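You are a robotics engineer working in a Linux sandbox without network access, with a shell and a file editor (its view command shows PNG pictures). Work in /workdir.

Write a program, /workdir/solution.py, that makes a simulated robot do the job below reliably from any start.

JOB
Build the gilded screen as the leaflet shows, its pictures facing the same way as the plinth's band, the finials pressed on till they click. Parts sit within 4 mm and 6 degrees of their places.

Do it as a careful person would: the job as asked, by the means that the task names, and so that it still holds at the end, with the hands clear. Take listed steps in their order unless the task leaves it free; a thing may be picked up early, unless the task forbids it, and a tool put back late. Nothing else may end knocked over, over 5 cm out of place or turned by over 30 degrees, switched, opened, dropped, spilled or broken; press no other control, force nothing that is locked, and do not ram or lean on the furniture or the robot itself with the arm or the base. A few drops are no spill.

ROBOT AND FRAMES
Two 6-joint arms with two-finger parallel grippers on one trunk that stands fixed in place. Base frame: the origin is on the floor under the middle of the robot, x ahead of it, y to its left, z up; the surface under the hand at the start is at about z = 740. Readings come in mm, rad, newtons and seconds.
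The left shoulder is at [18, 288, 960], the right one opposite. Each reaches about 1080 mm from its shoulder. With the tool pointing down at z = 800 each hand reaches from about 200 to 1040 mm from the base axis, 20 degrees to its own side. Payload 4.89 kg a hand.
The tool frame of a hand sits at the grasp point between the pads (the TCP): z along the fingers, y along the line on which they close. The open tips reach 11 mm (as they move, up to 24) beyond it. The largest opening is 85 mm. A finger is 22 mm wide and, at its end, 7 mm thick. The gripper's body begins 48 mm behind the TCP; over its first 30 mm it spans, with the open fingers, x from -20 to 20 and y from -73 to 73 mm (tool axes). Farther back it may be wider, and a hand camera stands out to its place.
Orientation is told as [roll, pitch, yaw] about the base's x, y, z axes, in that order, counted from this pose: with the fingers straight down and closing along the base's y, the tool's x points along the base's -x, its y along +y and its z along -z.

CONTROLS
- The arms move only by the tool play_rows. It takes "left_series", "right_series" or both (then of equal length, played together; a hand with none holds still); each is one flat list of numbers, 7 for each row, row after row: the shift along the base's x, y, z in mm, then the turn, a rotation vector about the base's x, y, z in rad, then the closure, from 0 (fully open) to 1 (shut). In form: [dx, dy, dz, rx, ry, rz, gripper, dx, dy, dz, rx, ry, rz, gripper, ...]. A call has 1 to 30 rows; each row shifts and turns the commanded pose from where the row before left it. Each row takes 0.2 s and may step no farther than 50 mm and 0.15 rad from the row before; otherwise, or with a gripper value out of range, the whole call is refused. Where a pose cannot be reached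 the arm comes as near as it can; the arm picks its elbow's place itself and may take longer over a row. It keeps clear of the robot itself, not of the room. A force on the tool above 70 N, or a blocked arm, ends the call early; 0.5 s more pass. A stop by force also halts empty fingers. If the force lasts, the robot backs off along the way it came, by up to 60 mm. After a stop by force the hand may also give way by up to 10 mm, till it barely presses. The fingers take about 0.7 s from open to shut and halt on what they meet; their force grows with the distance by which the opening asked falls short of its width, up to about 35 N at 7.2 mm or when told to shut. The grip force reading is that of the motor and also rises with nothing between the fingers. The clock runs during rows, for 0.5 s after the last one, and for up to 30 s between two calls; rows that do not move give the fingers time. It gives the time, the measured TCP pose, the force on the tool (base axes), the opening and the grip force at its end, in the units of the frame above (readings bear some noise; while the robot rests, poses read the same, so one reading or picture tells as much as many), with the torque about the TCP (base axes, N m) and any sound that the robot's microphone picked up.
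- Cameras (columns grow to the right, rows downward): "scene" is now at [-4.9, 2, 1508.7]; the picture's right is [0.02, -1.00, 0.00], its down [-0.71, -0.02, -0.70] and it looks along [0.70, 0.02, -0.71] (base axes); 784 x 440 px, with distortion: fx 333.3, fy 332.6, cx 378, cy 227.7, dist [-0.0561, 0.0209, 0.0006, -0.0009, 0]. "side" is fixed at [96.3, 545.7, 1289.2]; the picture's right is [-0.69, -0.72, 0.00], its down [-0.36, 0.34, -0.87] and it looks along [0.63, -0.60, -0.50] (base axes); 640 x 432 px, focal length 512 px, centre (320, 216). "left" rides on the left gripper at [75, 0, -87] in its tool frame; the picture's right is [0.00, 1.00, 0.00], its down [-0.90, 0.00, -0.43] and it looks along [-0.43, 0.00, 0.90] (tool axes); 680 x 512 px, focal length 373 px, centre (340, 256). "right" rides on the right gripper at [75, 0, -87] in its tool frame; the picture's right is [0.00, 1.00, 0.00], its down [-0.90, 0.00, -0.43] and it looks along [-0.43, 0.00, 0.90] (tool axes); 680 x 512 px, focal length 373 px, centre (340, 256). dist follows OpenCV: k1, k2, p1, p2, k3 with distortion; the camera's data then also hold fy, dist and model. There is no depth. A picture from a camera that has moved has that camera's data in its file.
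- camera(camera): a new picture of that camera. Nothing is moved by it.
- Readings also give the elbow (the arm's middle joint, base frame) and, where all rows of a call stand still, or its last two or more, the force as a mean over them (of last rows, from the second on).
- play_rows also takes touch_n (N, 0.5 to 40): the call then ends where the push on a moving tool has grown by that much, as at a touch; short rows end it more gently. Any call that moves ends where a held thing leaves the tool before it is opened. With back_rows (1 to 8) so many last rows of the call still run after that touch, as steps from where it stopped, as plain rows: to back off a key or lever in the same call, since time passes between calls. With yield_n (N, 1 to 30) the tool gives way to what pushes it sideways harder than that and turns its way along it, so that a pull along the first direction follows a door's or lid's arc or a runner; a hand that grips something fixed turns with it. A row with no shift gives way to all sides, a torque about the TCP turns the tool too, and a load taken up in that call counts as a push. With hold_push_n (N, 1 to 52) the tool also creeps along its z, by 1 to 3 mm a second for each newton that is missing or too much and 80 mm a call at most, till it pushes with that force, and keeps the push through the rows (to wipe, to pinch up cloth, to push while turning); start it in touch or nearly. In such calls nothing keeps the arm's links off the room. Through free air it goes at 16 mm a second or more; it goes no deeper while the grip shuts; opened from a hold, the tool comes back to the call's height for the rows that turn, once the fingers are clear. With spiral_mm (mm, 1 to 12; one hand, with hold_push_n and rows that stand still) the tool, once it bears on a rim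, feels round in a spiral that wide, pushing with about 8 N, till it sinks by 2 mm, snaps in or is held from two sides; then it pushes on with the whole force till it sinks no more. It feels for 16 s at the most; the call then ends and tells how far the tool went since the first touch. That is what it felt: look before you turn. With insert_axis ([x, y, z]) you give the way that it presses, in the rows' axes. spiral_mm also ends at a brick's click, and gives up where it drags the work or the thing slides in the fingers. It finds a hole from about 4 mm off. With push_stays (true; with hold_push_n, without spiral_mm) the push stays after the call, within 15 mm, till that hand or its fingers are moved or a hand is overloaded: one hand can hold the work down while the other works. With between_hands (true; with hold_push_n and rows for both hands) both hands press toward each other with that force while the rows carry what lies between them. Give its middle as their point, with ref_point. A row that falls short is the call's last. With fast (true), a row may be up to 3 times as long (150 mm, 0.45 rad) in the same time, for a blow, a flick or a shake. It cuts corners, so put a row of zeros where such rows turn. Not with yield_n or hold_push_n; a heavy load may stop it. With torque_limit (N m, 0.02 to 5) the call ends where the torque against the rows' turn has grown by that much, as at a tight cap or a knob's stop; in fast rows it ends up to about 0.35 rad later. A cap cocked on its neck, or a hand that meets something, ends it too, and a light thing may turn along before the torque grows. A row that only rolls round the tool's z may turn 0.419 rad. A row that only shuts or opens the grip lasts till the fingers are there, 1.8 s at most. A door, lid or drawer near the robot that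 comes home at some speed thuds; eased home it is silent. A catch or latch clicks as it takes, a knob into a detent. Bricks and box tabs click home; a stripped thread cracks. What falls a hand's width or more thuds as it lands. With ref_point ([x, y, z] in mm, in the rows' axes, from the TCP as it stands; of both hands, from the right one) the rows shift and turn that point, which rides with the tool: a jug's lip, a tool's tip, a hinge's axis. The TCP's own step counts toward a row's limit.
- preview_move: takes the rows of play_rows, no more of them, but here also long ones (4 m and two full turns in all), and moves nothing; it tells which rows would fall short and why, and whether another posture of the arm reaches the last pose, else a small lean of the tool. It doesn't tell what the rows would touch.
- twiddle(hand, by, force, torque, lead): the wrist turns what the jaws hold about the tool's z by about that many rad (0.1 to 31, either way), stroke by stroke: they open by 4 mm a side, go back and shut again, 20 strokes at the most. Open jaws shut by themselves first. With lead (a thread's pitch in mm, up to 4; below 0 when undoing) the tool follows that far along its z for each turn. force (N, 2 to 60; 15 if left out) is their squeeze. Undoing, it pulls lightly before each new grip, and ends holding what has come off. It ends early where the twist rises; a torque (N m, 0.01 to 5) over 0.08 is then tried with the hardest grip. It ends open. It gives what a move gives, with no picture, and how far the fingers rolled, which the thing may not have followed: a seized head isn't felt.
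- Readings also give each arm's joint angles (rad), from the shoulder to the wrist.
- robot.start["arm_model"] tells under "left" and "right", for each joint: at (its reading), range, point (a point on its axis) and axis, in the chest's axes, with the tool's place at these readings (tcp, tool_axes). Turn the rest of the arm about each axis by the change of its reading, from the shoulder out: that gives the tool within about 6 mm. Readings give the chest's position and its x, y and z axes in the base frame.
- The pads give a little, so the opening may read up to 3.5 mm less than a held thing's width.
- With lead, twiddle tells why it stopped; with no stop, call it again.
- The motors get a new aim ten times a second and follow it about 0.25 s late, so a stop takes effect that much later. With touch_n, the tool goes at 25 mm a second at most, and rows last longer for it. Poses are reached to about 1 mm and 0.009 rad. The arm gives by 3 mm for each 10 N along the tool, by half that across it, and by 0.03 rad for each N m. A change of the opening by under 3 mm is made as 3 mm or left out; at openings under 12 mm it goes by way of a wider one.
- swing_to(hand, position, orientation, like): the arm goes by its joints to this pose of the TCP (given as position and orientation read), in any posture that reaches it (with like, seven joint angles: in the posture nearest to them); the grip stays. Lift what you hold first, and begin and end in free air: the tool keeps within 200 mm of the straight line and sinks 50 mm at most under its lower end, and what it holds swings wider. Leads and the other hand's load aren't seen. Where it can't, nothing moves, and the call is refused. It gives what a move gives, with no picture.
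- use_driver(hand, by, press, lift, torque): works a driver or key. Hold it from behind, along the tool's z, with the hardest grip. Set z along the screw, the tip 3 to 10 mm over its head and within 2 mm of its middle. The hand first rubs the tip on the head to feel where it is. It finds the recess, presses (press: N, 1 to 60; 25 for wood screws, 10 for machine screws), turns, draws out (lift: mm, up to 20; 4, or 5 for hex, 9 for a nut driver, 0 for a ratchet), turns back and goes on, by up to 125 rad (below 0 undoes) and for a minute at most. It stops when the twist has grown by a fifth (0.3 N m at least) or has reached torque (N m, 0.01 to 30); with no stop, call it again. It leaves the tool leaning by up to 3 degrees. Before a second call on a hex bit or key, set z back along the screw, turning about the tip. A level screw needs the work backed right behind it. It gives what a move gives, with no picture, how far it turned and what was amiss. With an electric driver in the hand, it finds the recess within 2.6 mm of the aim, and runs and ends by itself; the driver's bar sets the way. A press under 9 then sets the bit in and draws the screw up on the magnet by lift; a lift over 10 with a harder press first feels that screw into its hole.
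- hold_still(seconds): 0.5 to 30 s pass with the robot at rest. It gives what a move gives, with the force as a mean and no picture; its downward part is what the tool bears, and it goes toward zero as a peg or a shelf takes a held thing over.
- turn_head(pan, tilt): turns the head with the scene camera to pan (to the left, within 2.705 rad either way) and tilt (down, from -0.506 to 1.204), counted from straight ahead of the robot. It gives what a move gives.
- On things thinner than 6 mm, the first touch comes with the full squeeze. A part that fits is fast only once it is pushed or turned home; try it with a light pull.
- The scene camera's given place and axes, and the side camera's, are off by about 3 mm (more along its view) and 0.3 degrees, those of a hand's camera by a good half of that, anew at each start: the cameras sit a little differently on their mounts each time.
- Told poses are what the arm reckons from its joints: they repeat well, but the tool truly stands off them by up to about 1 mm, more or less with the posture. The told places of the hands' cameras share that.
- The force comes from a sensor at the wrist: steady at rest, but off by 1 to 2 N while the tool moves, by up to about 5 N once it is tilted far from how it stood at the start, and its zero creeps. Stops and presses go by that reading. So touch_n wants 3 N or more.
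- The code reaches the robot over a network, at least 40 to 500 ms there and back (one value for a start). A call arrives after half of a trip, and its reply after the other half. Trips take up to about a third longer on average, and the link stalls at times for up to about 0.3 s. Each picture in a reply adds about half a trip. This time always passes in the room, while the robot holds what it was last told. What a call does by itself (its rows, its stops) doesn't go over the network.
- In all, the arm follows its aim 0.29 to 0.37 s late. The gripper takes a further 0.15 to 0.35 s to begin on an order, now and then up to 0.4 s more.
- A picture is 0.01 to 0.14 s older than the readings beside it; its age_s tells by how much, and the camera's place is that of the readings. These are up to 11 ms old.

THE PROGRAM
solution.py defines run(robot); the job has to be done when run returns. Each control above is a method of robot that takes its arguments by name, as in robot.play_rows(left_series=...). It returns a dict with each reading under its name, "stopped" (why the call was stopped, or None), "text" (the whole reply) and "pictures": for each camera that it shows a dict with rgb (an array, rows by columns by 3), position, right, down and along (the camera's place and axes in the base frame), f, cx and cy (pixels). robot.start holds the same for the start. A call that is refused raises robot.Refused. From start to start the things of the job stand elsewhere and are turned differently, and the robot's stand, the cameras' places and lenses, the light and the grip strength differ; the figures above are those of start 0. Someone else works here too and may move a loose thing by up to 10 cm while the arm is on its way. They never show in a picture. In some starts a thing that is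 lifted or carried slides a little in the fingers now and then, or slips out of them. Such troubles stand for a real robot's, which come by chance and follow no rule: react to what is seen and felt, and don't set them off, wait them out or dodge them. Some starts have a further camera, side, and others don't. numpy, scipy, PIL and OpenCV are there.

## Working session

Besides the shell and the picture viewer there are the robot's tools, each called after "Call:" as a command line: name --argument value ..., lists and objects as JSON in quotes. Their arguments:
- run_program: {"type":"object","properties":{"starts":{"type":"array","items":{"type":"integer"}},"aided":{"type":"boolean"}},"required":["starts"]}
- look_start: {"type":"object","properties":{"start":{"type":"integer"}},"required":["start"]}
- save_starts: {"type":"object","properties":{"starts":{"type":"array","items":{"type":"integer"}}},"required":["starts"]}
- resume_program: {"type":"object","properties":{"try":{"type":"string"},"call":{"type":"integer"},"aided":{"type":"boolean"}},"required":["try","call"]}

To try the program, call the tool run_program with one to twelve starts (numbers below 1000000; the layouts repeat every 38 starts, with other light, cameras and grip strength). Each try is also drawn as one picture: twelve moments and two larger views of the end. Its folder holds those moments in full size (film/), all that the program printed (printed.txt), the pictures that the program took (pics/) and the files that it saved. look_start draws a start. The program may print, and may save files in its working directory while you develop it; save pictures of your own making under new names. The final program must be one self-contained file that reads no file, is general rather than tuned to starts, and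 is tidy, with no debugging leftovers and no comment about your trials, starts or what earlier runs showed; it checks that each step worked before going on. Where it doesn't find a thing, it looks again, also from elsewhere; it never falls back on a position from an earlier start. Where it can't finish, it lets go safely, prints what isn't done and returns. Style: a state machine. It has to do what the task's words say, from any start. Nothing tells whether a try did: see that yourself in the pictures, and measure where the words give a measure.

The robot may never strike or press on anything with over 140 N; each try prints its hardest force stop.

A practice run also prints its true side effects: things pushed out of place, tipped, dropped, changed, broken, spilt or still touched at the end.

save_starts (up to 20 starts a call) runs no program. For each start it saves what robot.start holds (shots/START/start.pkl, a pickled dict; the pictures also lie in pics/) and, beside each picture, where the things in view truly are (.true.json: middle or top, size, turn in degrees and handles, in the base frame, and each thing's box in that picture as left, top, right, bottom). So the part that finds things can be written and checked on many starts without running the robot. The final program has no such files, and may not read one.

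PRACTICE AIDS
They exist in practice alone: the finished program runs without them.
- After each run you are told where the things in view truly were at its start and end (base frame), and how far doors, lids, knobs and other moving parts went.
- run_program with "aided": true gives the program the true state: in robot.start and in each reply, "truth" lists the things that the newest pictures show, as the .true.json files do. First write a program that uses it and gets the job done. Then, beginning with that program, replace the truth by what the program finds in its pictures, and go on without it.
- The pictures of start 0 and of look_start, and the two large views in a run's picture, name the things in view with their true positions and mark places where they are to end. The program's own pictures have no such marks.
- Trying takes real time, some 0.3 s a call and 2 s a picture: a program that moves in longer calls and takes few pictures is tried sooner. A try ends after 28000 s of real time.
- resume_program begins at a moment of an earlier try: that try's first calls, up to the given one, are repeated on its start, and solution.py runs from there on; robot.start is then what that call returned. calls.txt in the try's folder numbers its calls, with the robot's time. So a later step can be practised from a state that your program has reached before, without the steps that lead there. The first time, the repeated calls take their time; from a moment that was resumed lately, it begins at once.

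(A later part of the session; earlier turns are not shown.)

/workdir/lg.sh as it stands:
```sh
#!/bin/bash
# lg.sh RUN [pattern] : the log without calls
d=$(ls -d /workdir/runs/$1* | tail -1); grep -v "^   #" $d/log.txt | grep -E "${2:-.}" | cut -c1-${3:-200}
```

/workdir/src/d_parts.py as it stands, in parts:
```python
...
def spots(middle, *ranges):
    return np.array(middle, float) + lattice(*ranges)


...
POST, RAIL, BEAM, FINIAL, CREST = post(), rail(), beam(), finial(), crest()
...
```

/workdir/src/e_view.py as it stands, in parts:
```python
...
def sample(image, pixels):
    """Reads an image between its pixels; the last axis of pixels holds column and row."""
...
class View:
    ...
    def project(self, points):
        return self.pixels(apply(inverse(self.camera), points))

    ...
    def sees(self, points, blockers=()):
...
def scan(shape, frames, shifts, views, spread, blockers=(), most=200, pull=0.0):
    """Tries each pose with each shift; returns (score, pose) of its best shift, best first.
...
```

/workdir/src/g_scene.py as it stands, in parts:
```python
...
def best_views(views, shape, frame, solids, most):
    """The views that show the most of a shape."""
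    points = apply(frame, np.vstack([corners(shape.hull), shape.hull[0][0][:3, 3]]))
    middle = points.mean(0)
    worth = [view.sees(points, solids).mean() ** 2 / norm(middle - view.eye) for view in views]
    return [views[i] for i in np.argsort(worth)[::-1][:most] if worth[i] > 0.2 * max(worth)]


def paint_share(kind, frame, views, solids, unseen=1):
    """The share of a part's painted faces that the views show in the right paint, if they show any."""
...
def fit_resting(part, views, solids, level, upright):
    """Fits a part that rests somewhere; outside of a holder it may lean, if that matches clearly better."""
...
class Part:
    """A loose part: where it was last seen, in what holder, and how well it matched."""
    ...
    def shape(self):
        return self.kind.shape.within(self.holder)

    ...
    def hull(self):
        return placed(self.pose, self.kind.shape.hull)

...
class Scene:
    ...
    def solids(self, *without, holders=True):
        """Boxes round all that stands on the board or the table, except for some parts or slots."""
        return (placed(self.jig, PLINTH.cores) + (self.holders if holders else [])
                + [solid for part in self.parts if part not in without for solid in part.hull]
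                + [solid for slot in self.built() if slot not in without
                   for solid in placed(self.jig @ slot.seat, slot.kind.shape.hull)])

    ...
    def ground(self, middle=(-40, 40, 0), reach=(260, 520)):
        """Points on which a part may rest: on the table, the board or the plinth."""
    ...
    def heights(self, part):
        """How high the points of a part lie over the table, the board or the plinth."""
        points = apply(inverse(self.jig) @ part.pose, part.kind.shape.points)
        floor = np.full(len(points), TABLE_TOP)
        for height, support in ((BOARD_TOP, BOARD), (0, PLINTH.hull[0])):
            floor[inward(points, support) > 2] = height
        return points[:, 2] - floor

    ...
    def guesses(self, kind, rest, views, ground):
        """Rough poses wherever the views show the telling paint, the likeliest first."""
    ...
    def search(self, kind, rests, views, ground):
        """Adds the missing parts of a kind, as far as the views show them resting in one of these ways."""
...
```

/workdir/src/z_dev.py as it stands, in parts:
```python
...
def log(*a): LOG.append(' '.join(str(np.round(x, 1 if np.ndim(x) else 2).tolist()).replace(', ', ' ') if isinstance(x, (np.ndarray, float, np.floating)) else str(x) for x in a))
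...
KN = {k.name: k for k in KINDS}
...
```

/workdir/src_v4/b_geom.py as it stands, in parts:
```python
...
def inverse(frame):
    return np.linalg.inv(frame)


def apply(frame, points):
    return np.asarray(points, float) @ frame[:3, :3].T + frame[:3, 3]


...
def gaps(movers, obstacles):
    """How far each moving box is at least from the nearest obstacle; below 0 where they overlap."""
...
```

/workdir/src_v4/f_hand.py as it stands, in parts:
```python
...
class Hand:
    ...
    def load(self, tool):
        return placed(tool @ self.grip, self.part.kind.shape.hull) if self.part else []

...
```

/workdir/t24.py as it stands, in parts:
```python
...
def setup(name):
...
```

View /workdir/v/o.png

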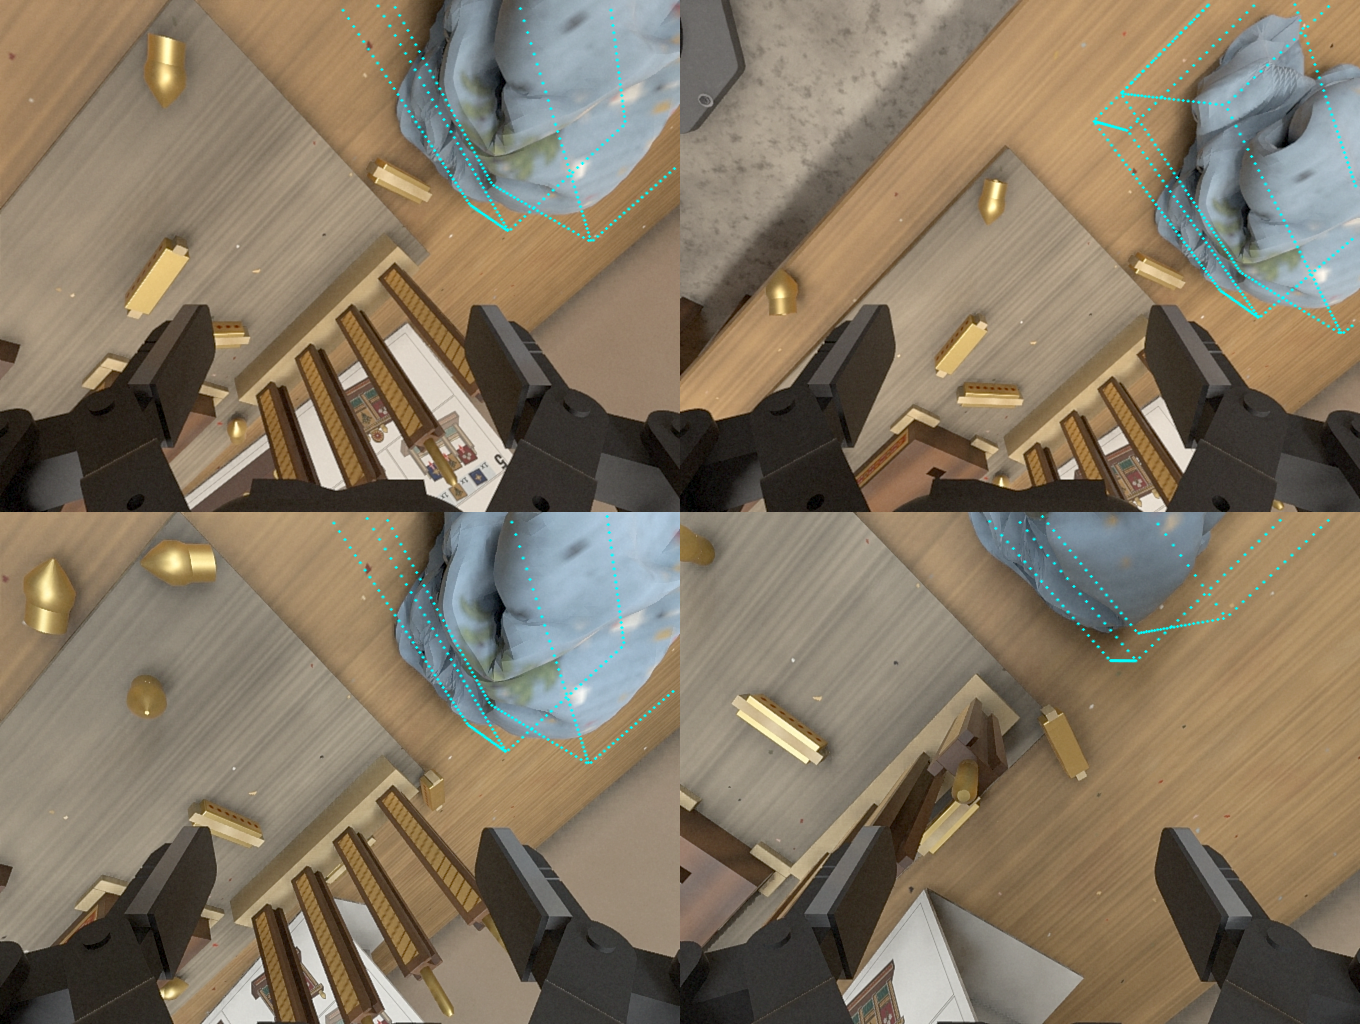

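```bash
cd /workdir && grep -n -A14 "plan rail 0.0 cost 6.11" runs/018_start23/log.txt | cut -c1-200; grep -A22 "plan rail 0.0 cost 10.56" runs/018_start23/log.txt | cut -c1-200;  ./lg.sh 018_start27 "search (rail|fin)|follow (rail|fin)|plan (rail|fin)|PRINT|SURVEY" 190 | head -90
```

```text
504:  plan rail 0.0 cost 6.11 sink 22 from [143.2 393.8 -24.7] [('left', 18, 40, [0.0, -10.5, 32.2], [0.0, -0.26, -0.97])]
505-APPROACH call 299 t 655.9 real 941
506-   #300 r 2 rows [-27.0 -9.0 28.0]  -> [733.2 -186.5 966.2] F [0.4 0.3 0.1] w 26.8  
507-   #301 r 16 rows [-293.0 -404.0 134.0]  -> [440.1 -589.8 1099.1] F [0.2 0.3 1.0] w 26.8  
508-   #302 l 15 rows [223.0 419.0 -11.0]  -> [892.8 292.7 932.3] F [-1.8 -0.3 -1.7] w 85.2  
509-   #303 l 4 rows [0.0 1.0 -90.0]  -> [893.3 293.4 842.6] F [-1.2 0.3 -1.8] w 85.2  
510-   #304 camera {'camera': 'left'}
511-  paint 1.0
512-  follow rail True q 0.69 [0.8 -2.7 -0.6 -1.8 1.3 -0.6]
513-   #305 l 2 rows [0.0 0.0 0.0]  -> [893.3 293.5 842.7] F [-1.1 0.5 -1.9] w 40.8  
514-   #306 l 23 rows [6.0 4.0 -3.0]  -> [899.9 297.7 840.8] F [-0.5 -0.5 -0.1] w 40.8  
515-   #307 l 3 rows [27.0 0.0 -30.0]  -> [926.8 297.6 810.6] F [-0.8 0.1 -0.7] w 40.8  
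516-   #308 camera {'camera': 'left'}
517-  paint 0.83
518-  follow rail False q 0.13 [0.0 -0.0 0.0 0.0 0.0 0.0]
  plan rail 0.0 cost 10.56 sink 22 from [141.3 392.7 -22.2] [('left', 18, 40, [0.0, -10.5, 32.2], [0.0, -0.26, -0.97])]
APPROACH call 411 t 918.6 real 1230
   #412 l 15 rows [399.0 -273.0 -236.0]  -> [840.1 316.7 863.1] F [-2.0 1.1 -1.7] w 85.2  
   #413 l 3 rows [29.0 -3.0 -28.0]  -> [869.1 313.7 835.0] F [-1.5 1.0 -2.0] w 85.2  
   #414 camera {'camera': 'left'}
  paint 1.0
  follow rail True q 0.65 [1.5 -1.4 -6.7 -1.1 1.4 -0.9]
   #415 l 2 rows [0.0 0.0 0.0]  -> [869.4 313.8 834.7] F [-1.8 1.2 -2.0] w 40.8  
   #416 l 15 rows [56.0 -18.0 -25.0]  -> [925.1 296.3 809.2] F [-1.0 0.4 -0.7] w 40.8  
   #417 camera {'camera': 'left'}
  paint 1.0
  follow rail True q 0.52 [-4.2 3.4 2.7 1.1 3.2 0.9]
GRASP call 417 t 935.7 real 1242
   #418 l 2 rows [-1.0 -1.0 3.0]  -> [924.4 294.3 812.6] F [-0.4 0.9 -0.6] w 40.8  
   #419 l 13 rows [-1.0 -2.0 -35.0] {'touch_n': 5} -> [923.6 292.7 778.3] F [-0.1 1.1 -0.2] w 40.8  
   #420 l 2 rows [0.0 0.0 0.0]  -> [923.6 292.7 778.4] F [-0.1 0.9 0.3] w 18.0  
   #421 l 7 rows [0.0 0.0 40.0]  -> [923.4 292.6 817.9] F [-0.6 0.9 -0.7] w 18.0  
CARRY call 421 t 944.5 real 1249
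   #422 l 7 rows [-156.0 0.0 156.0]  -> [766.9 292.3 974.0] F [-0.5 1.2 -0.1] w 18.0  
   #423 l 12 rows [-2.0 -398.0 23.0]  -> [764.7 -106.0 997.3] F [-0.3 1.1 0.1] w 18.0  
   #424 l 3 rows [0.0 0.0 -41.0]  -> [765.0 -105.7 955.9] F [-0.3 0.2 0.7] w 18.0  
   #425 r 20 rows [232.0 444.0 -154.0]  -> [671.7 -145.5 946.5] F [0.1 0.4 1.3] w 85.2  
ALIGN call 425 t 958.0 real 1265
SURVEY call 6 t 8.7 real 10
  search rail False [([168.0, 364.0, -36.0], 0.77), ([11.0, 390.0, -23.0], 0.75)] 8s
  search finial False [([-77.0, -32.0, -20.0], 0.84)] 6s
  search rail  [([168.0, 364.0, -36.0], 0.77), ([11.0, 390.0, -23.0], 0.75)] 0s
  search finial  [([-77.0, -32.0, -20.0], 0.84)] 0s
SURVEY call 39 t 60.8 real 242
  follow rail True q 0.56 [-0.5 0.2 0.6 -1.2 0.8 -0.0]
  follow rail True q 0.61 [0.8 0.2 -0.9 -0.0 0.1 0.1]
  follow finial True q 0.78 [0.7 0.0 -0.1 -1.1 1.4 0.2]
  search rail False [([169.0, 364.0, -35.0], 0.56), ([12.0, 390.0, -23.0], 0.61), ([-89.0, 157.0, -22.0], 0.48)] 5s
  search finial False [([-77.0, -32.0, -20.0], 0.78)] 3s
  search finial  [([-77.0, -32.0, -20.0], 0.78)] 0s
  plan rail -82.0 cost 3.1 sink 16 from [11.9 389.9 -23.1] [('left', 18, 40, [0.0, 0.0, 29.6], [0.0, 0.0, -1.0])]
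  follow rail True q 0.71 [-1.3 -0.2 1.8 0.4 3.0 0.7]
  follow rail True q 0.54 [-1.7 -0.3 1.7 -0.4 -3.0 -0.5]
  plan rail 0.0 cost 5.89 sink 12 from [170.7 365.0 -34.6] [('left', 18, 27, [0.0, -4.0, 33.1], [0.0, 0.0, -1.0])]
  follow rail True q 0.65 [0.4 -0.5 0.8 -0.0 -0.0 0.1]
  follow rail True q 0.65 [-0.8 -0.1 0.1 0.0 0.0 0.2]
  plan rail 82.0 cost 6.2 sink 16 from [-86.2 156.0 -21.8] [('left', 68, 85.0, [-11.3, 0.0, 8.0], [1.0, 0.0, 0.0]), ('right', 18, 36, [0.0, 0.0, 29.6], [0.0, 0.0, -1.0])]
  follow rail True q 0.49 [-1.7 -3.0 1.0 0.6 -0.1 -0.0]
  follow rail True q 0.45 [2.8 2.9 -1.1 -0.2 0.0 0.0]
  PRINT While trying to lower the part by touch: the rail did not go in.
  plan rail 82.0 cost 2.25 sink 18 from [-93.6 46.4 130.7] [('right', 15.9, None, [-0.6, -0.1, 27.4], [0.0, 0.0, -1.0])]
  PRINT While trying to lower the part by touch: the rail did not go in.
  plan rail 82.0 cost 2.22 sink 18 from [-93.7 46.2 130.7] [('right', 15.9, None, [-0.7, -0.7, 27.3], [-0.01, 0.01, -1.0])]
  PRINT While trying to lower the part by touch: the rail did not go in.
  PRINT Looking for the rail again.
  search rail False [([-91.0, 239.0, -21.0], 0.57)] 2s
  search finial False [([-76.0, -32.0, -20.0], 0.78), ([-157.0, 196.0, -21.0], 0.66), ([-191.0, 284.0, -33.0], 0.58)] 2s
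  search finial  [([-76.0, -32.0, -20.0], 0.78), ([-157.0, 196.0, -21.0], 0.66), ([-191.0, 284.0, -33.0], 0.58)] 0s
SURVEY call 420 t 955.8 real 1245
  follow finial True q 0.79 [-0.7 -0.2 0.1 1.1 -0.6 -0.1]
  follow rail True q 0.63 [0.8 -0.1 -0.3 0.3 -0.3 0.0]
  follow finial True q 0.64 [-2.4 1.2 -0.3 3.0 -3.1 -0.3]
  follow finial True q 0.71 [-0.0 0.2 -0.3 1.4 -0.9 0.1]
  search finial False [([-77.0, -32.0, -20.0], 0.79), ([-158.0, 197.0, -18.0], 0.64), ([-191.0, 284.0, -33.0], 0.71)] 3s
  search finial  [([-77.0, -32.0, -20.0], 0.79), ([-158.0, 197.0, -18.0], 0.64), ([-191.0, 284.0, -33.0], 0.71)] 0s
SURVEY call 455 t 1017.7 real 1333
  follow finial True q 0.75 [0.2 0.2 -0.3 -1.0 0.9 0.1]
  follow rail True q 0.66 [0.4 0.2 1.0 -0.2 0.1 -0.0]
  follow finial True q 0.77 [1.0 0.3 1.2 -2.0 -0.3 -0.0]
  follow finial True q 0.78 [1.1 0.7 0.2 -0.6 -1.0 0.2]
  search finial False [([-77.0, -32.0, -20.0], 0.75), ([-156.0, 198.0, -19.0], 0.77), ([-190.0, 284.0, -34.0], 0.78)] 2s
  search finial  [([-77.0, -32.0, -20.0], 0.75), ([-156.0, 198.0, -19.0], 0.77), ([-190.0, 284.0, -34.0], 0.78)] 0s
  plan rail 82.0 cost 6.2 sink 16 from [-90.8 239.0 -22.6] [('right', 68, 85.0, [-11.3, 0.0, 8.0], [1.0, 0.0, 0.0]), ('left', 18, 36, [0.0, 0.0, 29.6], [0.0, 0.0, -1.0])]
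  follow rail True q 0.64 [0.6 5.8 3.7 0.4 -0.1 0.0]
  follow rail True q 0.53 [-2.5 -5.8 -4.4 0.1 0.1 -0.0]
  PRINT Looking for the olive panel again.
  search finial False [([-75.0, -31.0, -20.0], 0.75), ([-155.0, 198.0, -19.0], 0.77), ([-189.0, 284.0, -34.0], 0.78)] 1s
  search finial  [([-75.0, -31.0, -20.0], 0.75), ([-155.0, 198.0, -19.0], 0.77), ([-189.0, 284.0, -34.0], 0.78)] 0s
SURVEY call 577 t 1311.7 real 1678
  follow finial True q 0.78 [0.5 -0.1 0.2 0.2 -0.5 -0.1]
  follow finial True q 0.65 [-0.7 -0.6 -1.1 1.2 0.3 0.0]
  follow finial True q 0.76 [-0.4 -0.8 -0.3 0.4 2.1 -0.4]
  search finial False [([-77.0, -32.0, -21.0], 0.78), ([-157.0, 197.0, -19.0], 0.65), ([-191.0, 284.0, -34.0], 0.76)] 2s
  search finial  [([-77.0, -32.0, -21.0], 0.78), ([-157.0, 197.0, -19.0], 0.65), ([-191.0, 284.0, -34.0], 0.76)] 0s
SURVEY call 612 t 1370.1 real 1749
  follow finial True q 0.77 [-0.4 0.1 -0.1 -0.1 0.2 0.0]
  follow finial True q 0.79 [0.8 0.3 1.3 -1.2 -0.6 -0.0]
  follow finial True q 0.75 [0.4 0.9 0.1 -0.5 -1.8 0.4]
  search finial False [([-77.0, -32.0, -20.0], 0.77), ([-156.0, 197.0, -19.0], 0.79), ([-190.0, 284.0, -34.0], 0.75)] 3s
  search finial  [([-77.0, -32.0, -20.0], 0.77), ([-156.0, 197.0, -19.0], 0.79), ([-190.0, 284.0, -34.0], 0.75)] 0s
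  PRINT Looking for the star panel again.
  follow finial True q 0.66 [0.3 0.1 -0.6 1.0 0.4 0.1]
  search finial False [([-77.0, -31.0, -21.0], 0.66), ([-156.0, 197.0, -19.0], 0.79), ([-190.0, 284.0, -34.0], 0.75)] 1s
  search finial  [([-77.0, -31.0, -21.0], 0.66), ([-156.0, 197.0, -19.0], 0.79), ([-190.0, 284.0, -34.0], 0.75)] 0s
  plan finial -123.0 cost 3.64 sink 0 from [-153.9 196.0 -18.9] [('left', 20.8, 42.8, [-17.4, 0.0, 22.7], [0.97, -0.0, -0.26])]
  PRINT While trying to come near the part and see where it lies: the left hand fell short of its goal: None.
  plan finial -123.0 cost 3.64 sink 0 from [-153.9 196.0 -18.9] [('right', 20.8, 42.8, [-17.4, 0.0, 22.7], [0.97, -0.0, -0.26])]
  follow finial True q 0.84 [0.7 -0.3 -1.2 1.4 1.7 -0.1]
  follow finial True q 0.66 [-0.2 0.0 0.4 0.1 -0.5 0.0]
  plan finial -41.0 cost 4.93 sink 0 from [-75.8 -30.6 -20.6] [('left', 35, 57, [-17.0, 4.0, 17.5], [1.0, 0.0, 0.0])]
  follow finial True q 0.67 [-1.8 -1.4 -0.2 -0.7 1.6 0.3]
  follow finial True q 0.66 [-0.3 -0.1 1.2 -0.5 -1.2 -0.2]
  PRINT Looking for the finial again.
  search finial False [([-189.0, 285.0, -34.0], 0.75)] 2s
  search finial  [([-189.0, 285.0, -34.0], 0.75)] 0s
SURVEY call 816 t 1901.0 real 2325
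  follow finial True q 0.75 [-0.0 -0.7 -0.2 0.7 1.2 -0.2]
  search finial False [([-191.0, 284.0, -35.0], 0.75)] 3s
  search finial  [([-191.0, 284.0, -35.0], 0.75)] 0s
SURVEY call 851 t 1956.7 real 2375
  follow finial True q 0.76 [0.4 0.6 0.1 -0.3 -1.3 0.3]
  search finial False [([-190.0, 284.0, -34.0], 0.76), ([-133.0, 33.0, -20.0], 0.82)] 2s
  search finial  [([-190.0, 284.0, -34.0], 0.76), ([-133.0, 33.0, -20.0], 0.82)] 0s
  plan finial -41.0 cost 3.51 sink 0 from [-133.1 32.6 -19.7] [('right', 20.8, 42.8, [-15.8, 0.0, 24.8], [0.97, -0.0, -0.26])]
  follow finial True q 0.82 [-0.2 -0.7 -0.5 2.9 0.8 -0.2]
  follow finial True q 0.62 [-0.4 -0.3 -0.4 -1.0 0.5 -0.1]
  plan finial 41.0 cost 4.53 sink 0 from [-190.5 284.4 -34.3] [('right', 35, 57, [-17.0, -7.0, 17.5], [1.0, 0.0, 0.0])]
  follow finial True q 0.78 [-2.4 0.1 0.5 2.7 -2.0 2.2]
```

```bash
cd /workdir && cat > t60.py <<'E'
from t24 import *
r,s,sc,V=setup(sys.argv[1]); print([v.neutral.round(2).tolist() for v in (V[0],V[-1])])
ims=[cv2.resize(v.rgb[:,:,::-1],None,fx=.42,fy=.42,interpolation=cv2.INTER_AREA) for v in V]
g=spots((-40,40,-30),(X,280,4),(Y,540,4)); n=sum(v.sees(apply(sc.jig,g)).astype(int) for v in V).reshape(141,271)[::-1,::-1]
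ims.append(cv2.resize(cv2.applyColorMap(np.uint8(np.minimum(n,4)*60),cv2.COLORMAP_JET),ims[0].shape[1::-1],interpolation=cv2.INTER_NEAREST))
ims+=[0*ims[0]]*(-len(ims)%4)
cv2.imwrite('v/o.png',np.vstack([np.hstack(ims[i:i+4]) for i in range(0,len(ims),4)]))
sc.search(FINIAL,FINIAL.rests,V,sc.ground()); print([(apply(inverse(sc.jig),p.centre).round().tolist(),round(p.quality,2)) for p in sc.parts])
E
OMP_NUM_THREADS=1 python t60.py 018_start27; ls runs/018_start27/pics | head -5
```

```text
[[0.07000000029802322, 0.18000000715255737, 5.119999885559082], [0.07000000029802322, 0.12999999523162842, 5.059999942779541]]
[([-77.0, -32.0, -21.0], np.float64(0.82)), ([-59.0, -330.0, -16.0], np.float64(0.51)), ([153.0, 366.0, -30.0], np.float64(0.48)), ([-75.0, -355.0, -16.0], np.float64(0.44))]
000_left.json
000_left.png
000_right.json
000_right.png
000_scene.json
```

View /workdir/v/o.png

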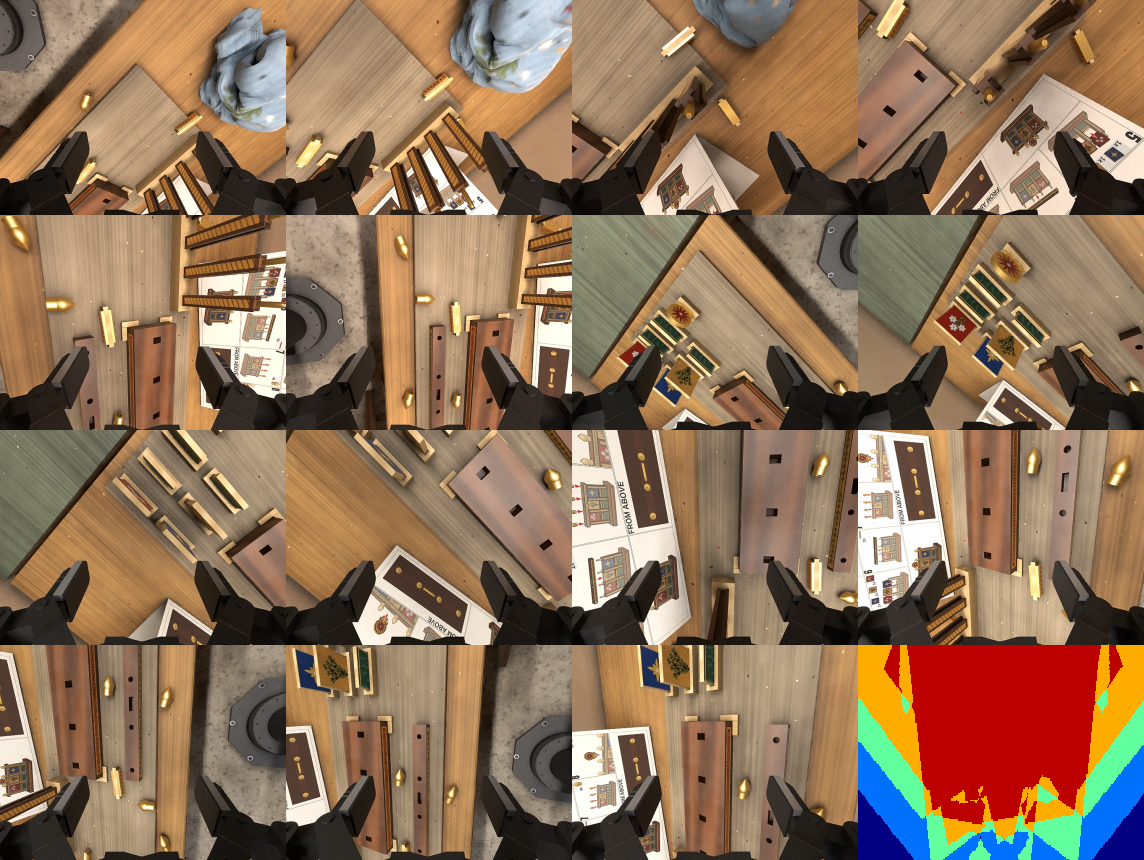

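```bash
cd /workdir && cat > t61.py <<'E'
from t24 import *
r,s,sc,V=setup(sys.argv[1]); g=sc.ground()
sc.parts=[Part(KN[n],p,KN[n].rests[0].holder) for n,p in pickle.load(open(f'v/found{s}.pkl','rb'))[3] if n!='finial']; sc.holders=pickle.load(open(f'v/found{s}.pkl','rb'))[2]
sol=sc.solids(); rest=FINIAL.rests[0]; t=time.time()
G=sc.guesses(FINIAL,rest,V,g); print(len(G),time.time()-t)
for f in G[:40]:
    p=Part(FINIAL,f); near=best_views(V,FINIAL.shape,f,sol,4); F,q=fit_resting(p,near,sol,2.5,2)
    print(apply(inverse(sc.jig),p.centre).round(),len(near),'s%.2f'%scan(FINIAL.shape,[f],np.zeros((1,3)),near[:3],2.5,sol,100)[0][0],'q%.2f'%q,'p%.1f'%paint_share(FINIAL,F,near,sol,0),'h%.1f'%sc.heights(Part(FINIAL,F)).min(), 'gap%.0f'%gaps(p.hull[:1],sol).min(),end=' | ')
for c in [(-157,197,-20),(-191,284,-33),(-190,-20,-33),(-200,100,-42)]:
    P=apply(sc.jig,c)[None]; print('\n',c,[(sample(v.tint,v.project(P))[0]-v.neutral).round(2).tolist() for v in V if v.sees(P,sol)[0]])
E
OMP_NUM_THREADS=1 python t61.py 018_start27 | sed 's/0000[0-9]*//g;s/9999[0-9]*//g'
```

```text
27 1.9886839389801025
[-186.   -7.  -32.] 4 s0.81 q0.69 p0.3 h0.4 gap30 | [-193.  284.  -32.] 3 s0.77 q0.67 p0.2 h-1.9 gap134 | [-184.   -7.  -32.] 4 s0.74 q0.69 p0.3 h0.4 gap32 | [-75. -31. -20.] 4 s0.71 q0.85 p0.6 h0.2 gap10 | [-72. -34. -20.] 4 s0.71 q0.84 p0.6 h0.0 gap7 | [-73. -31. -20.] 4 s0.70 q0.85 p0.6 h0.1 gap12 | [-194.  281.  -32.] 3 s0.69 q0.68 p0.2 h-1.8 gap127 | [-87. 141. -20.] 4 s0.67 q0.35 p0.4 h-0.2 gap12 | [-88. 140. -20.] 4 s0.63 q0.38 p0.6 h-0.6 gap15 | [-76. -33. -20.] 4 s0.60 q0.29 p0.6 h0.0 gap13 | [ -52. -138.  -20.] 4 s0.49 q0.42 p0.7 h-28.6 gap-9 | [  2. 386. -20.] 3 s0.58 q0.47 p0.0 h-1.8 gap-10 | [-156.  194.  -20.] 3 s0.57 q0.34 p0.7 h0.7 gap36 | [-181.   -0.  -32.] 4 s0.57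 q0.40 p0.4 h-2.0 gap27 | [-156.  195.  -20.] 3 s0.55 q0.35 p0.5 h0.9 gap33 | [-52. 135. -20.] 4 s0.49 q0.51 p0.0 h-44.5 gap-11 | [-185.   -0.  -32.] 4 s0.55 q0.40 p0.4 h-2.1 gap27 | [-52. 134. -20.] 4 s0.53 q0.49 p0.4 h-20.5 gap-9 | [-51. 137. -20.] 4 s0.58 q0.50 p0.0 h-32.0 gap-14 | [ -0. 378. -20.] 3 s0.53 q0.51 p0.0 h-2.0 gap-14 | [-91. 180. -20.] 4 s0.53 q0.39 p0.5 h-4.2 gap21 | [ -52. -139.  -20.] 4 s0.42 q0.49 p0.0 h-33.3 gap-9 | [-52. 132. -20.] 4 s0.47 q0.41 p0.4 h-30.8 gap-11 | [-93. 180. -20.] 4 s0.49 q0.40 p0.5 h-5.6 gap19 | [-82. -48. -20.] 4 s0.44 q0.35 p0.9 h-8.1 gap18 | [-165.  199.  -20.] 4 s0.47 q0.29 p0.3 h-1.8 gap45 | [ -52. -133.  -20.] 4 s0.45 q0.50 p0.0 h-38.5 gap-9 | 
 (-157, 197, -20) [[0.34, -0.11, 0.36], [0.1, -0.17, 0.46], [0.15, -0.07, 0.43]]

 (-191, 284, -33) [[0.01, -0.18, 0.49], [0.27, -0.14, 0.38], [0.31, -0.14, 0.37]]

 (-190, -20, -33) [[0.25, -0.07, 0.3], [0.33, 0.07, 0.25], [0.34, 0.1, -0.0], [0.28, -0.00, 0.34]]

 (-200, 100, -42) [[0.05, 0.12, -0.00], [0.03, 0.12, -0.18], [0.07, 0.11, -0.05]]
```

```bash
cd /workdir && python - <<'E'
import glob,re,collections,ast
C=collections.defaultdict(list)
for f in sorted(glob.glob('runs/01[6-8]*/log.txt')):
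    st=None
    for l in open(f):
        if l[0].isupper(): st=l.split()[0]; last=None
        m=re.match(r'  plan (.*) (-?[\d.]+) cost .*?\] (\[\(.*)',l)
        if m: k=m[1]; w=ast.literal_eval(m[3])[0][1]
        m=re.search(r'rows \[0.0 0.0 40.0\].* w ([\d.]+)',l)
        if m and st=='GRASP': C[k,w].append(float(m[1]))
import numpy as np
for k,v in sorted(C.items()): print(k,len(v),np.percentile(v,[0,5,50,95,100]).round(1))
E
grep -n -B12 -A2 "fell short" runs/018_start27/log.txt | cut -c1-210 | head -30; ./lg.sh 018_start27 "plan fin|TROUBLE|PRINT" 190 | tail -22;  grep -B14 "TROUBLE the fingers met" runs/018_start26/log.txt | cut -c1-200
```

```text
('beam', 28) 12 [27.9 28.  28.  28.1 28.1]
('crest', 8) 10 [7.5 7.5 7.6 7.7 7.7]
('finial', 20.8) 44 [20.4 20.4 20.8 20.9 21.1]
('finial', 35) 5 [34.7 34.7 34.9 35.2 35.2]
('green panel', 8) 72 [7.9 7.9 8.  8.1 8.2]
('green panel', 68) 1 [68. 68. 68. 68. 68.]
('lily panel', 8) 17 [7.9 7.9 8.  8.1 8.1]
('olive panel', 8) 15 [7.9 7.9 8.  8.1 8.1]
('post', 22) 98 [ 8.  21.9 22.  22.1 22.4]
('rail', 18) 53 [17.9 17.9 18.  18.2 18.4]
('rail', 68) 10 [67.8 67.9 68.  68.1 68.1]
('star panel', 8) 20 [7.9 7.9 8.  8.1 8.1]
1203-   #750 l 6 rows [-0.0 0.5 70.0]  -> [614.8 -42.0 1011.9] F [-0.8 -0.6 -0.8] w 37.2  
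1204-CHECK call 750 t 1685.9 real 2111
1205-   #751 camera {'camera': 'left'}
1206-   #752 camera {'camera': 'right'}
1207-  measure 2 q 0.83 off [-0.4 0.4 0.2 0.0 -0.2 -0.1] moved [-0.1 0.5 -0.3 0.0 -0.2 -0.1] anchor [0.5 0.1] jig [613.3 -42.9 782.3 0.2] 1s
1208-  paint 1.0
1209-CHOOSE call 752 t 1685.9 real 2114
1210-  plan finial -123.0 cost 3.64 sink 0 from [-153.9 196.0 -18.9] [('left', 20.8, 42.8, [-17.4, 0.0, 22.7], [0.97, -0.0, -0.26])]
1211-APPROACH call 752 t 1685.9 real 2120
1212-   #753 r 26 rows [-277.0 -428.0 62.0]  -> [439.5 -589.6 1100.2] F [-0.4 0.8 1.2] w 85.2  
1213-   #754 l 2 rows [0.0 0.0 0.0]  -> [614.7 -42.3 1011.7] F [-0.2 0.1 -0.6] w 85.2  
1214-   #755 l 20 rows [-165.0 135.0 -105.0]  -> [458.5 85.6 913.2] F [-0.6 4.9 4.1] w 85.2  
1215:  TROUBLE the left hand fell short of its goal: None
1216:  PRINT While trying to come near the part and see where it lies: the left hand fell short of its goal: None.
1217-RECOVER call 755 t 1706.8 real 2136
1218-CHOOSE call 755 t 1706.8 real 2136
  PRINT While trying to come near the part and see where it lies: the left hand fell short of its goal: None.
  plan finial -123.0 cost 3.64 sink 0 from [-153.9 196.0 -18.9] [('right', 20.8, 42.8, [-17.4, 0.0, 22.7], [0.97, -0.0, -0.26])]
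  plan finial -41.0 cost 4.93 sink 0 from [-75.8 -30.6 -20.6] [('left', 35, 57, [-17.0, 4.0, 17.5], [1.0, 0.0, 0.0])]
  PRINT Looking for the finial again.
  plan finial -41.0 cost 3.51 sink 0 from [-133.1 32.6 -19.7] [('right', 20.8, 42.8, [-15.8, 0.0, 24.8], [0.97, -0.0, -0.26])]
  plan finial 41.0 cost 4.53 sink 0 from [-190.5 284.4 -34.3] [('right', 35, 57, [-17.0, -7.0, 17.5], [1.0, 0.0, 0.0])]
  plan finial 41.0 cost 4.63 sink 0 from [-191.0 284.2 -31.5] [('right', 35, 57, [-17.0, 0.0, 17.5], [1.0, 0.0, 0.0])]
  TROUBLE the fingers closed to 28 mm instead of 35 mm
  PRINT While trying to take the part and lift it: the fingers closed to 28 mm instead of 35 mm.
  plan finial 41.0 cost 4.68 sink 0 from [-191.3 284.2 -30.9] [('left', 35, 57, [-18.2, -2.4, 17.5], [0.97, -0.26, 0.0])]
  plan finial 41.0 cost 4.45 sink 0 from [-184.4 276.7 -30.5] [('left', 35, 57, [-17.0, -7.0, 17.5], [1.0, 0.0, 0.0])]
  TROUBLE the fingers met something beside the finial
  PRINT While trying to take the part and lift it: the fingers met something beside the finial.
  plan finial 41.0 cost 6.24 sink 0 from [-183.8 276.4 -30.6] [('left', 35, 49, [-17.0, -7.0, 17.5], [1.0, 0.0, 0.0])]
  plan finial 41.0 cost 5.11 sink 0 from [-185.5 275.9 -29.4] [('right', 35, 57, [-18.2, -2.4, 17.5], [0.97, -0.26, 0.0])]
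  PRINT Looking for the finial again.
  plan finial 41.0 cost 4.47 sink 0 from [-186.1 -7.1 -32.4] [('right', 35, 57, [-17.0, -7.0, 17.5], [1.0, 0.0, 0.0])]
  PRINT Looking for the finial again.
  plan finial 41.0 cost 3.62 sink 0 from [-131.0 49.6 -18.2] [('left', 20.8, 42.8, [-17.0, 0.0, 20.5], [1.0, -0.0, 0.0])]
  PRINT Looking for the finial again.
  plan finial 41.0 cost 3.57 sink 0 from [-140.6 -29.5 -17.6] [('right', 20.8, 42.8, [-15.8, 0.0, 24.8], [0.97, -0.0, -0.26])]
  PRINT Not done: finial, crest.
   #329 r 21 rows [-231.0 -546.0 154.0]  -> [440.0 -589.9 1099.9] F [0.2 0.1 -0.6] w 84.7  
   #330 l 2 rows [0.0 0.0 0.0]  -> [763.5 -95.1 938.6] F [-0.1 -0.5 -0.9] w 85.1  
   #331 l 9 rows [-19.0 286.0 2.0]  -> [744.0 191.8 940.7] F [-0.7 -0.2 1.3] w 85.1  
   #332 l 5 rows [107.0 -1.0 -106.0]  -> [851.7 190.7 834.0] F [-0.8 -0.1 1.2] w 85.1  
   #333 camera {'camera': 'left'}
  paint 1.0
  follow rail True q 0.64 [-1.2 0.0 -0.9 -0.0 0.0 -0.7]
   #334 l 22 rows [34.0 28.0 -29.0]  -> [885.5 217.7 804.5] F [-0.7 -0.5 -0.4] w 85.1  
   #335 camera {'camera': 'left'}
  paint 0.93
  follow rail True q 0.6 [0.5 -0.1 1.9 0.2 2.9 0.2]
GRASP call 335 t 737.2 real 1020
   #336 l 2 rows [3.0 0.0 2.0]  -> [888.1 217.7 806.3] F [-0.2 0.0 -0.3] w 85.1  
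   #337 l 13 rows [-1.0 1.0 -35.0] {'touch_n': 5} -> [887.1 217.9 788.5] F [-0.3 -0.2 0.9] w 85.1 stopped in row 8 (left hand): touch 
  TROUBLE the fingers met something beside the rail
```

```bash
cd /workdir && grep -n "^CHOOSE" runs/018_start27/log.txt | tail -14 | tr '\n' ' '; OMP_NUM_THREADS=1 python t58.py 018_start27 920 | cut -c1-150;  OMP_NUM_THREADS=1 python t58.py 018_start27 785 | cut -c1-150 | head -14; grep -A40 "plan finial 41.0 cost 3.62" runs/018_start27/log.txt | cut -c1-190
```

```text
1467:CHOOSE call 925 t 2129.4 real 2548 1476:CHOOSE call 929 t 2149.8 real 2571 1496:CHOOSE call 938 t 2175.6 real 2602 1504:CHOOSE call 941 t 2188.7 real 2619 1618:CHOOSE call 1030 t 2370.3 real 2800 1660:CHOOSE call 1065 t 2446.7 real 2880 1698:CHOOSE call 1090 t 2537.1 real 2976 1743:CHOOSE call 1128 t 2616.1 real 3054 1771:CHOOSE call 1146 t 2674.4 real 3104 1815:CHOOSE call 1171 t 2728.9 real 3180 1859:CHOOSE call 1209 t 2801.2 real 3255 1900:CHOOSE call 1244 t 2867.0 real 3320 1941:CHOOSE call 1279 t 2935.2 real 3386 1985:CHOOSE call 1317 t 3009.3 real 3457 rest [-191.3  284.2  -31.9] [0.93 0.36 0.04] [ 0.36 -0.93  0.09]
   left -3.1 20.8 ('table', 'pad') [-17.8, -4.8, 17.8] [0.2, 0.27, -0.94] 0.8
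   left -3.1 20.8 ('table', 'pad') [-17.8, -4.8, 17.8] [0.2, 0.27, -0.94] 0.8
   left -3.2 20.8 ('board', 'knuckle') [-17.8, 0.0, 13.0] [0.07, -0.07, -1.0] 0.7
   left 0.9 35 ('table', 'pad') [-14.6, 11.2, 17.5] [-0.77, -0.35, -0.53] 3.6
   left 0.7 35 ('table', 'pad') [-18.2, -2.4, 17.5] [-0.18, -0.16, -0.97] 3.0
   left 0.7 35 ('table', 'pad') [-18.2, -2.4, 17.5] [-0.18, -0.16, -0.97] 3.0
   right -2.8 20.8 ('table', 'pad') [-17.2, -4.6, 23.0] [0.31, 0.03, -0.95] 0.8
   right -2.8 20.8 ('table', 'pad') [-17.2, -4.6, 23.0] [0.31, 0.03, -0.95] 0.8
   right -3.0 20.8 ('table', 'pad') [-17.4, -4.7, 18.0] [0.31, 0.03, -0.95] 0.9
   right 0.9 35 ('table', 'pad') [-17.0, -4.0, 17.5] [0.07, -0.07, -1.0] 2.9
   right 0.9 35 ('table', 'pad') [-17.0, -4.0, 17.5] [0.07, -0.07, -1.0] 2.9
   right 0.8 35 ('table', 'pad') [-17.0, -7.0, 17.5] [0.07, -0.07, -1.0] 3.0
rest [-190.3  284.   -31.4] [0.93 0.37 0.01] [ 0.36 -0.92  0.13]
   left -2.5 20.8 ('board', 'pad') [-17.8, -4.8, 17.8] [0.19, 0.22, -0.96] 0.8
   left -2.5 20.8 ('board', 'pad') [-17.8, -4.8, 17.8] [0.19, 0.22, -0.96] 0.8
   left -3.1 20.8 ('board', 'pad') [-17.3, -4.6, 22.6] [0.07, 0.44, -0.89] 0.8
   left 0.3 35 ('table', 'pad') [-18.2, -2.4, 17.5] [-0.19, -0.21, -0.96] 3.0
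   left 0.3 35 ('table', 'pad') [-18.2, -2.4, 17.5] [-0.19, -0.21, -0.96] 3.0
   left 0.0 35 ('table', 'pad') [-17.0, 7.1, 17.5] [-0.62, -0.34, -0.71] 3.4
   right -1.7 20.8 ('table', 'pad') [-17.2, -4.6, 23.0] [0.29, -0.02, -0.96] 0.8
   right -1.7 20.8 ('table', 'pad') [-17.2, -4.6, 23.0] [0.29, -0.02, -0.96] 0.8
   right -2.2 20.8 ('table', 'pad') [-17.4, -4.7, 18.0] [0.29, -0.02, -0.96] 0.9
   right 1.0 35 ('table', 'pad') [-17.0, -4.0, 17.5] [0.06, -0.12, -0.99] 2.9
   right 1.0 35 ('table', 'pad') [-17.0, -4.0, 17.5] [0.06, -0.12, -0.99] 2.9
   right 1.0 35 ('table', 'pad') [-17.0, -7.0, 17.5] [0.06, -0.12, -0.99] 3.0
rest [-133.1   32.6  -19.3] [ 0.05  1.   -0.04] [ 0.99 -0.04  0.13]
  plan finial 41.0 cost 3.62 sink 0 from [-131.0 49.6 -18.2] [('left', 20.8, 42.8, [-17.0, 0.0, 20.5], [1.0, -0.0, 0.0])]
APPROACH call 1128 t 2616.1 real 3058
   #1129 l 18 rows [50.0 -525.0 -134.0]  -> [489.2 64.2 965.2] F [-1.9 -1.8 -3.4] w 85.2  
   #1130 l 5 rows [1.0 0.0 -149.0]  -> [490.3 64.4 816.1] F [-1.5 -1.2 -3.0] w 85.2  
   #1131 camera {'camera': 'left'}
  paint 1.0
  follow finial True q 0.8 [0.1 -0.3 -0.7 -1.0 -0.8 0.1]
   #1132 l 2 rows [0.0 0.0 0.0]  -> [490.3 64.4 816.2] F [-1.7 -1.4 -3.2] w 43.2  
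   #1133 l 11 rows [-6.0 -60.0 -1.0]  -> [484.1 4.5 815.3] F [-0.7 -0.4 -0.9] w 43.2  
   #1134 camera {'camera': 'left'}
  paint 0.5
  follow finial False q 0.15 [0.0 0.0 0.0 -0.0 -0.0 -0.0]
  PRINT Looking for the finial again.
SEARCH call 1134 t 2639.2 real 3075
   #1135 l 18 rows [-44.0 586.0 285.0]  -> [440.3 591.3 1101.8] F [0.0 -0.5 -0.8] w 43.2  
   #1136 l 2 rows [0.0 0.0 0.0]  -> [440.3 591.2 1101.7] F [0.3 -0.6 -0.3] w 85.2  
   #1137 l 16 rows [-40.0 -556.0 -172.0]  -> [399.4 34.2 928.7] F [-1.6 0.4 0.2] w 85.2  
   #1138 camera {'camera': 'left'}
   #1139 l 8 rows [130.0 17.0 6.0]  -> [529.9 51.7 935.0] F [0.2 -0.9 -0.9] w 85.2  
   #1140 camera {'camera': 'left'}
   #1141 l 21 rows [-90.0 538.0 165.0]  -> [439.6 589.2 1099.5] F [0.5 0.3 -0.9] w 85.2  
   #1142 r 16 rows [-40.0 562.0 -170.0]  -> [399.9 -27.0 929.6] F [-0.8 0.1 -0.3] w 85.2  
   #1143 camera {'camera': 'right'}
   #1144 r 8 rows [130.0 -16.0 5.0]  -> [530.6 -43.4 934.4] F [-0.8 0.4 1.1] w 85.2  
   #1145 camera {'camera': 'right'}
   #1146 r 21 rows [-91.0 -547.0 166.0]  -> [439.2 -590.0 1100.8] F [0.3 0.6 0.8] w 85.2  
  search finial False [([-187.0, 276.0, -29.0], 0.49), ([-141.0, -30.0, -18.0], 0.71)] 2s
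CHOOSE call 1146 t 2674.4 real 3104
  plan finial 41.0 cost 3.57 sink 0 from [-140.6 -29.5 -17.6] [('right', 20.8, 42.8, [-15.8, 0.0, 24.8], [0.97, -0.0, -0.26])]
APPROACH call 1146 t 2674.4 real 3108
   #1147 r 17 rows [49.0 563.0 -274.0]  -> [488.8 -27.1 826.7] F [-1.2 0.0 -3.6] w 85.2  
   #1148 camera {'camera': 'right'}
  paint 1.0
  follow finial True q 0.84 [0.1 0.5 -0.6 -1.4 0.5 0.0]
   #1149 r 2 rows [0.0 0.0 0.0]  -> [488.7 -27.0 826.7] F [-1.1 -0.1 -3.6] w 43.2  
   #1150 r 11 rows [-3.0 -41.0 -12.0]  -> [485.7 -68.2 815.1] F [-0.5 -0.1 0.9] w 43.2  
   #1151 camera {'camera': 'right'}
  paint 1.0
  follow finial True q 0.76 [0.8 -1.4 0.3 1.2 0.3 5.0]
GRASP call 1151 t 2690.8 real 3120
   #1152 r 2 rows [4.0 -5.0 -1.0]  -> [489.5 -73.1 814.0] F [-1.1 1.1 1.7] w 43.2  
```

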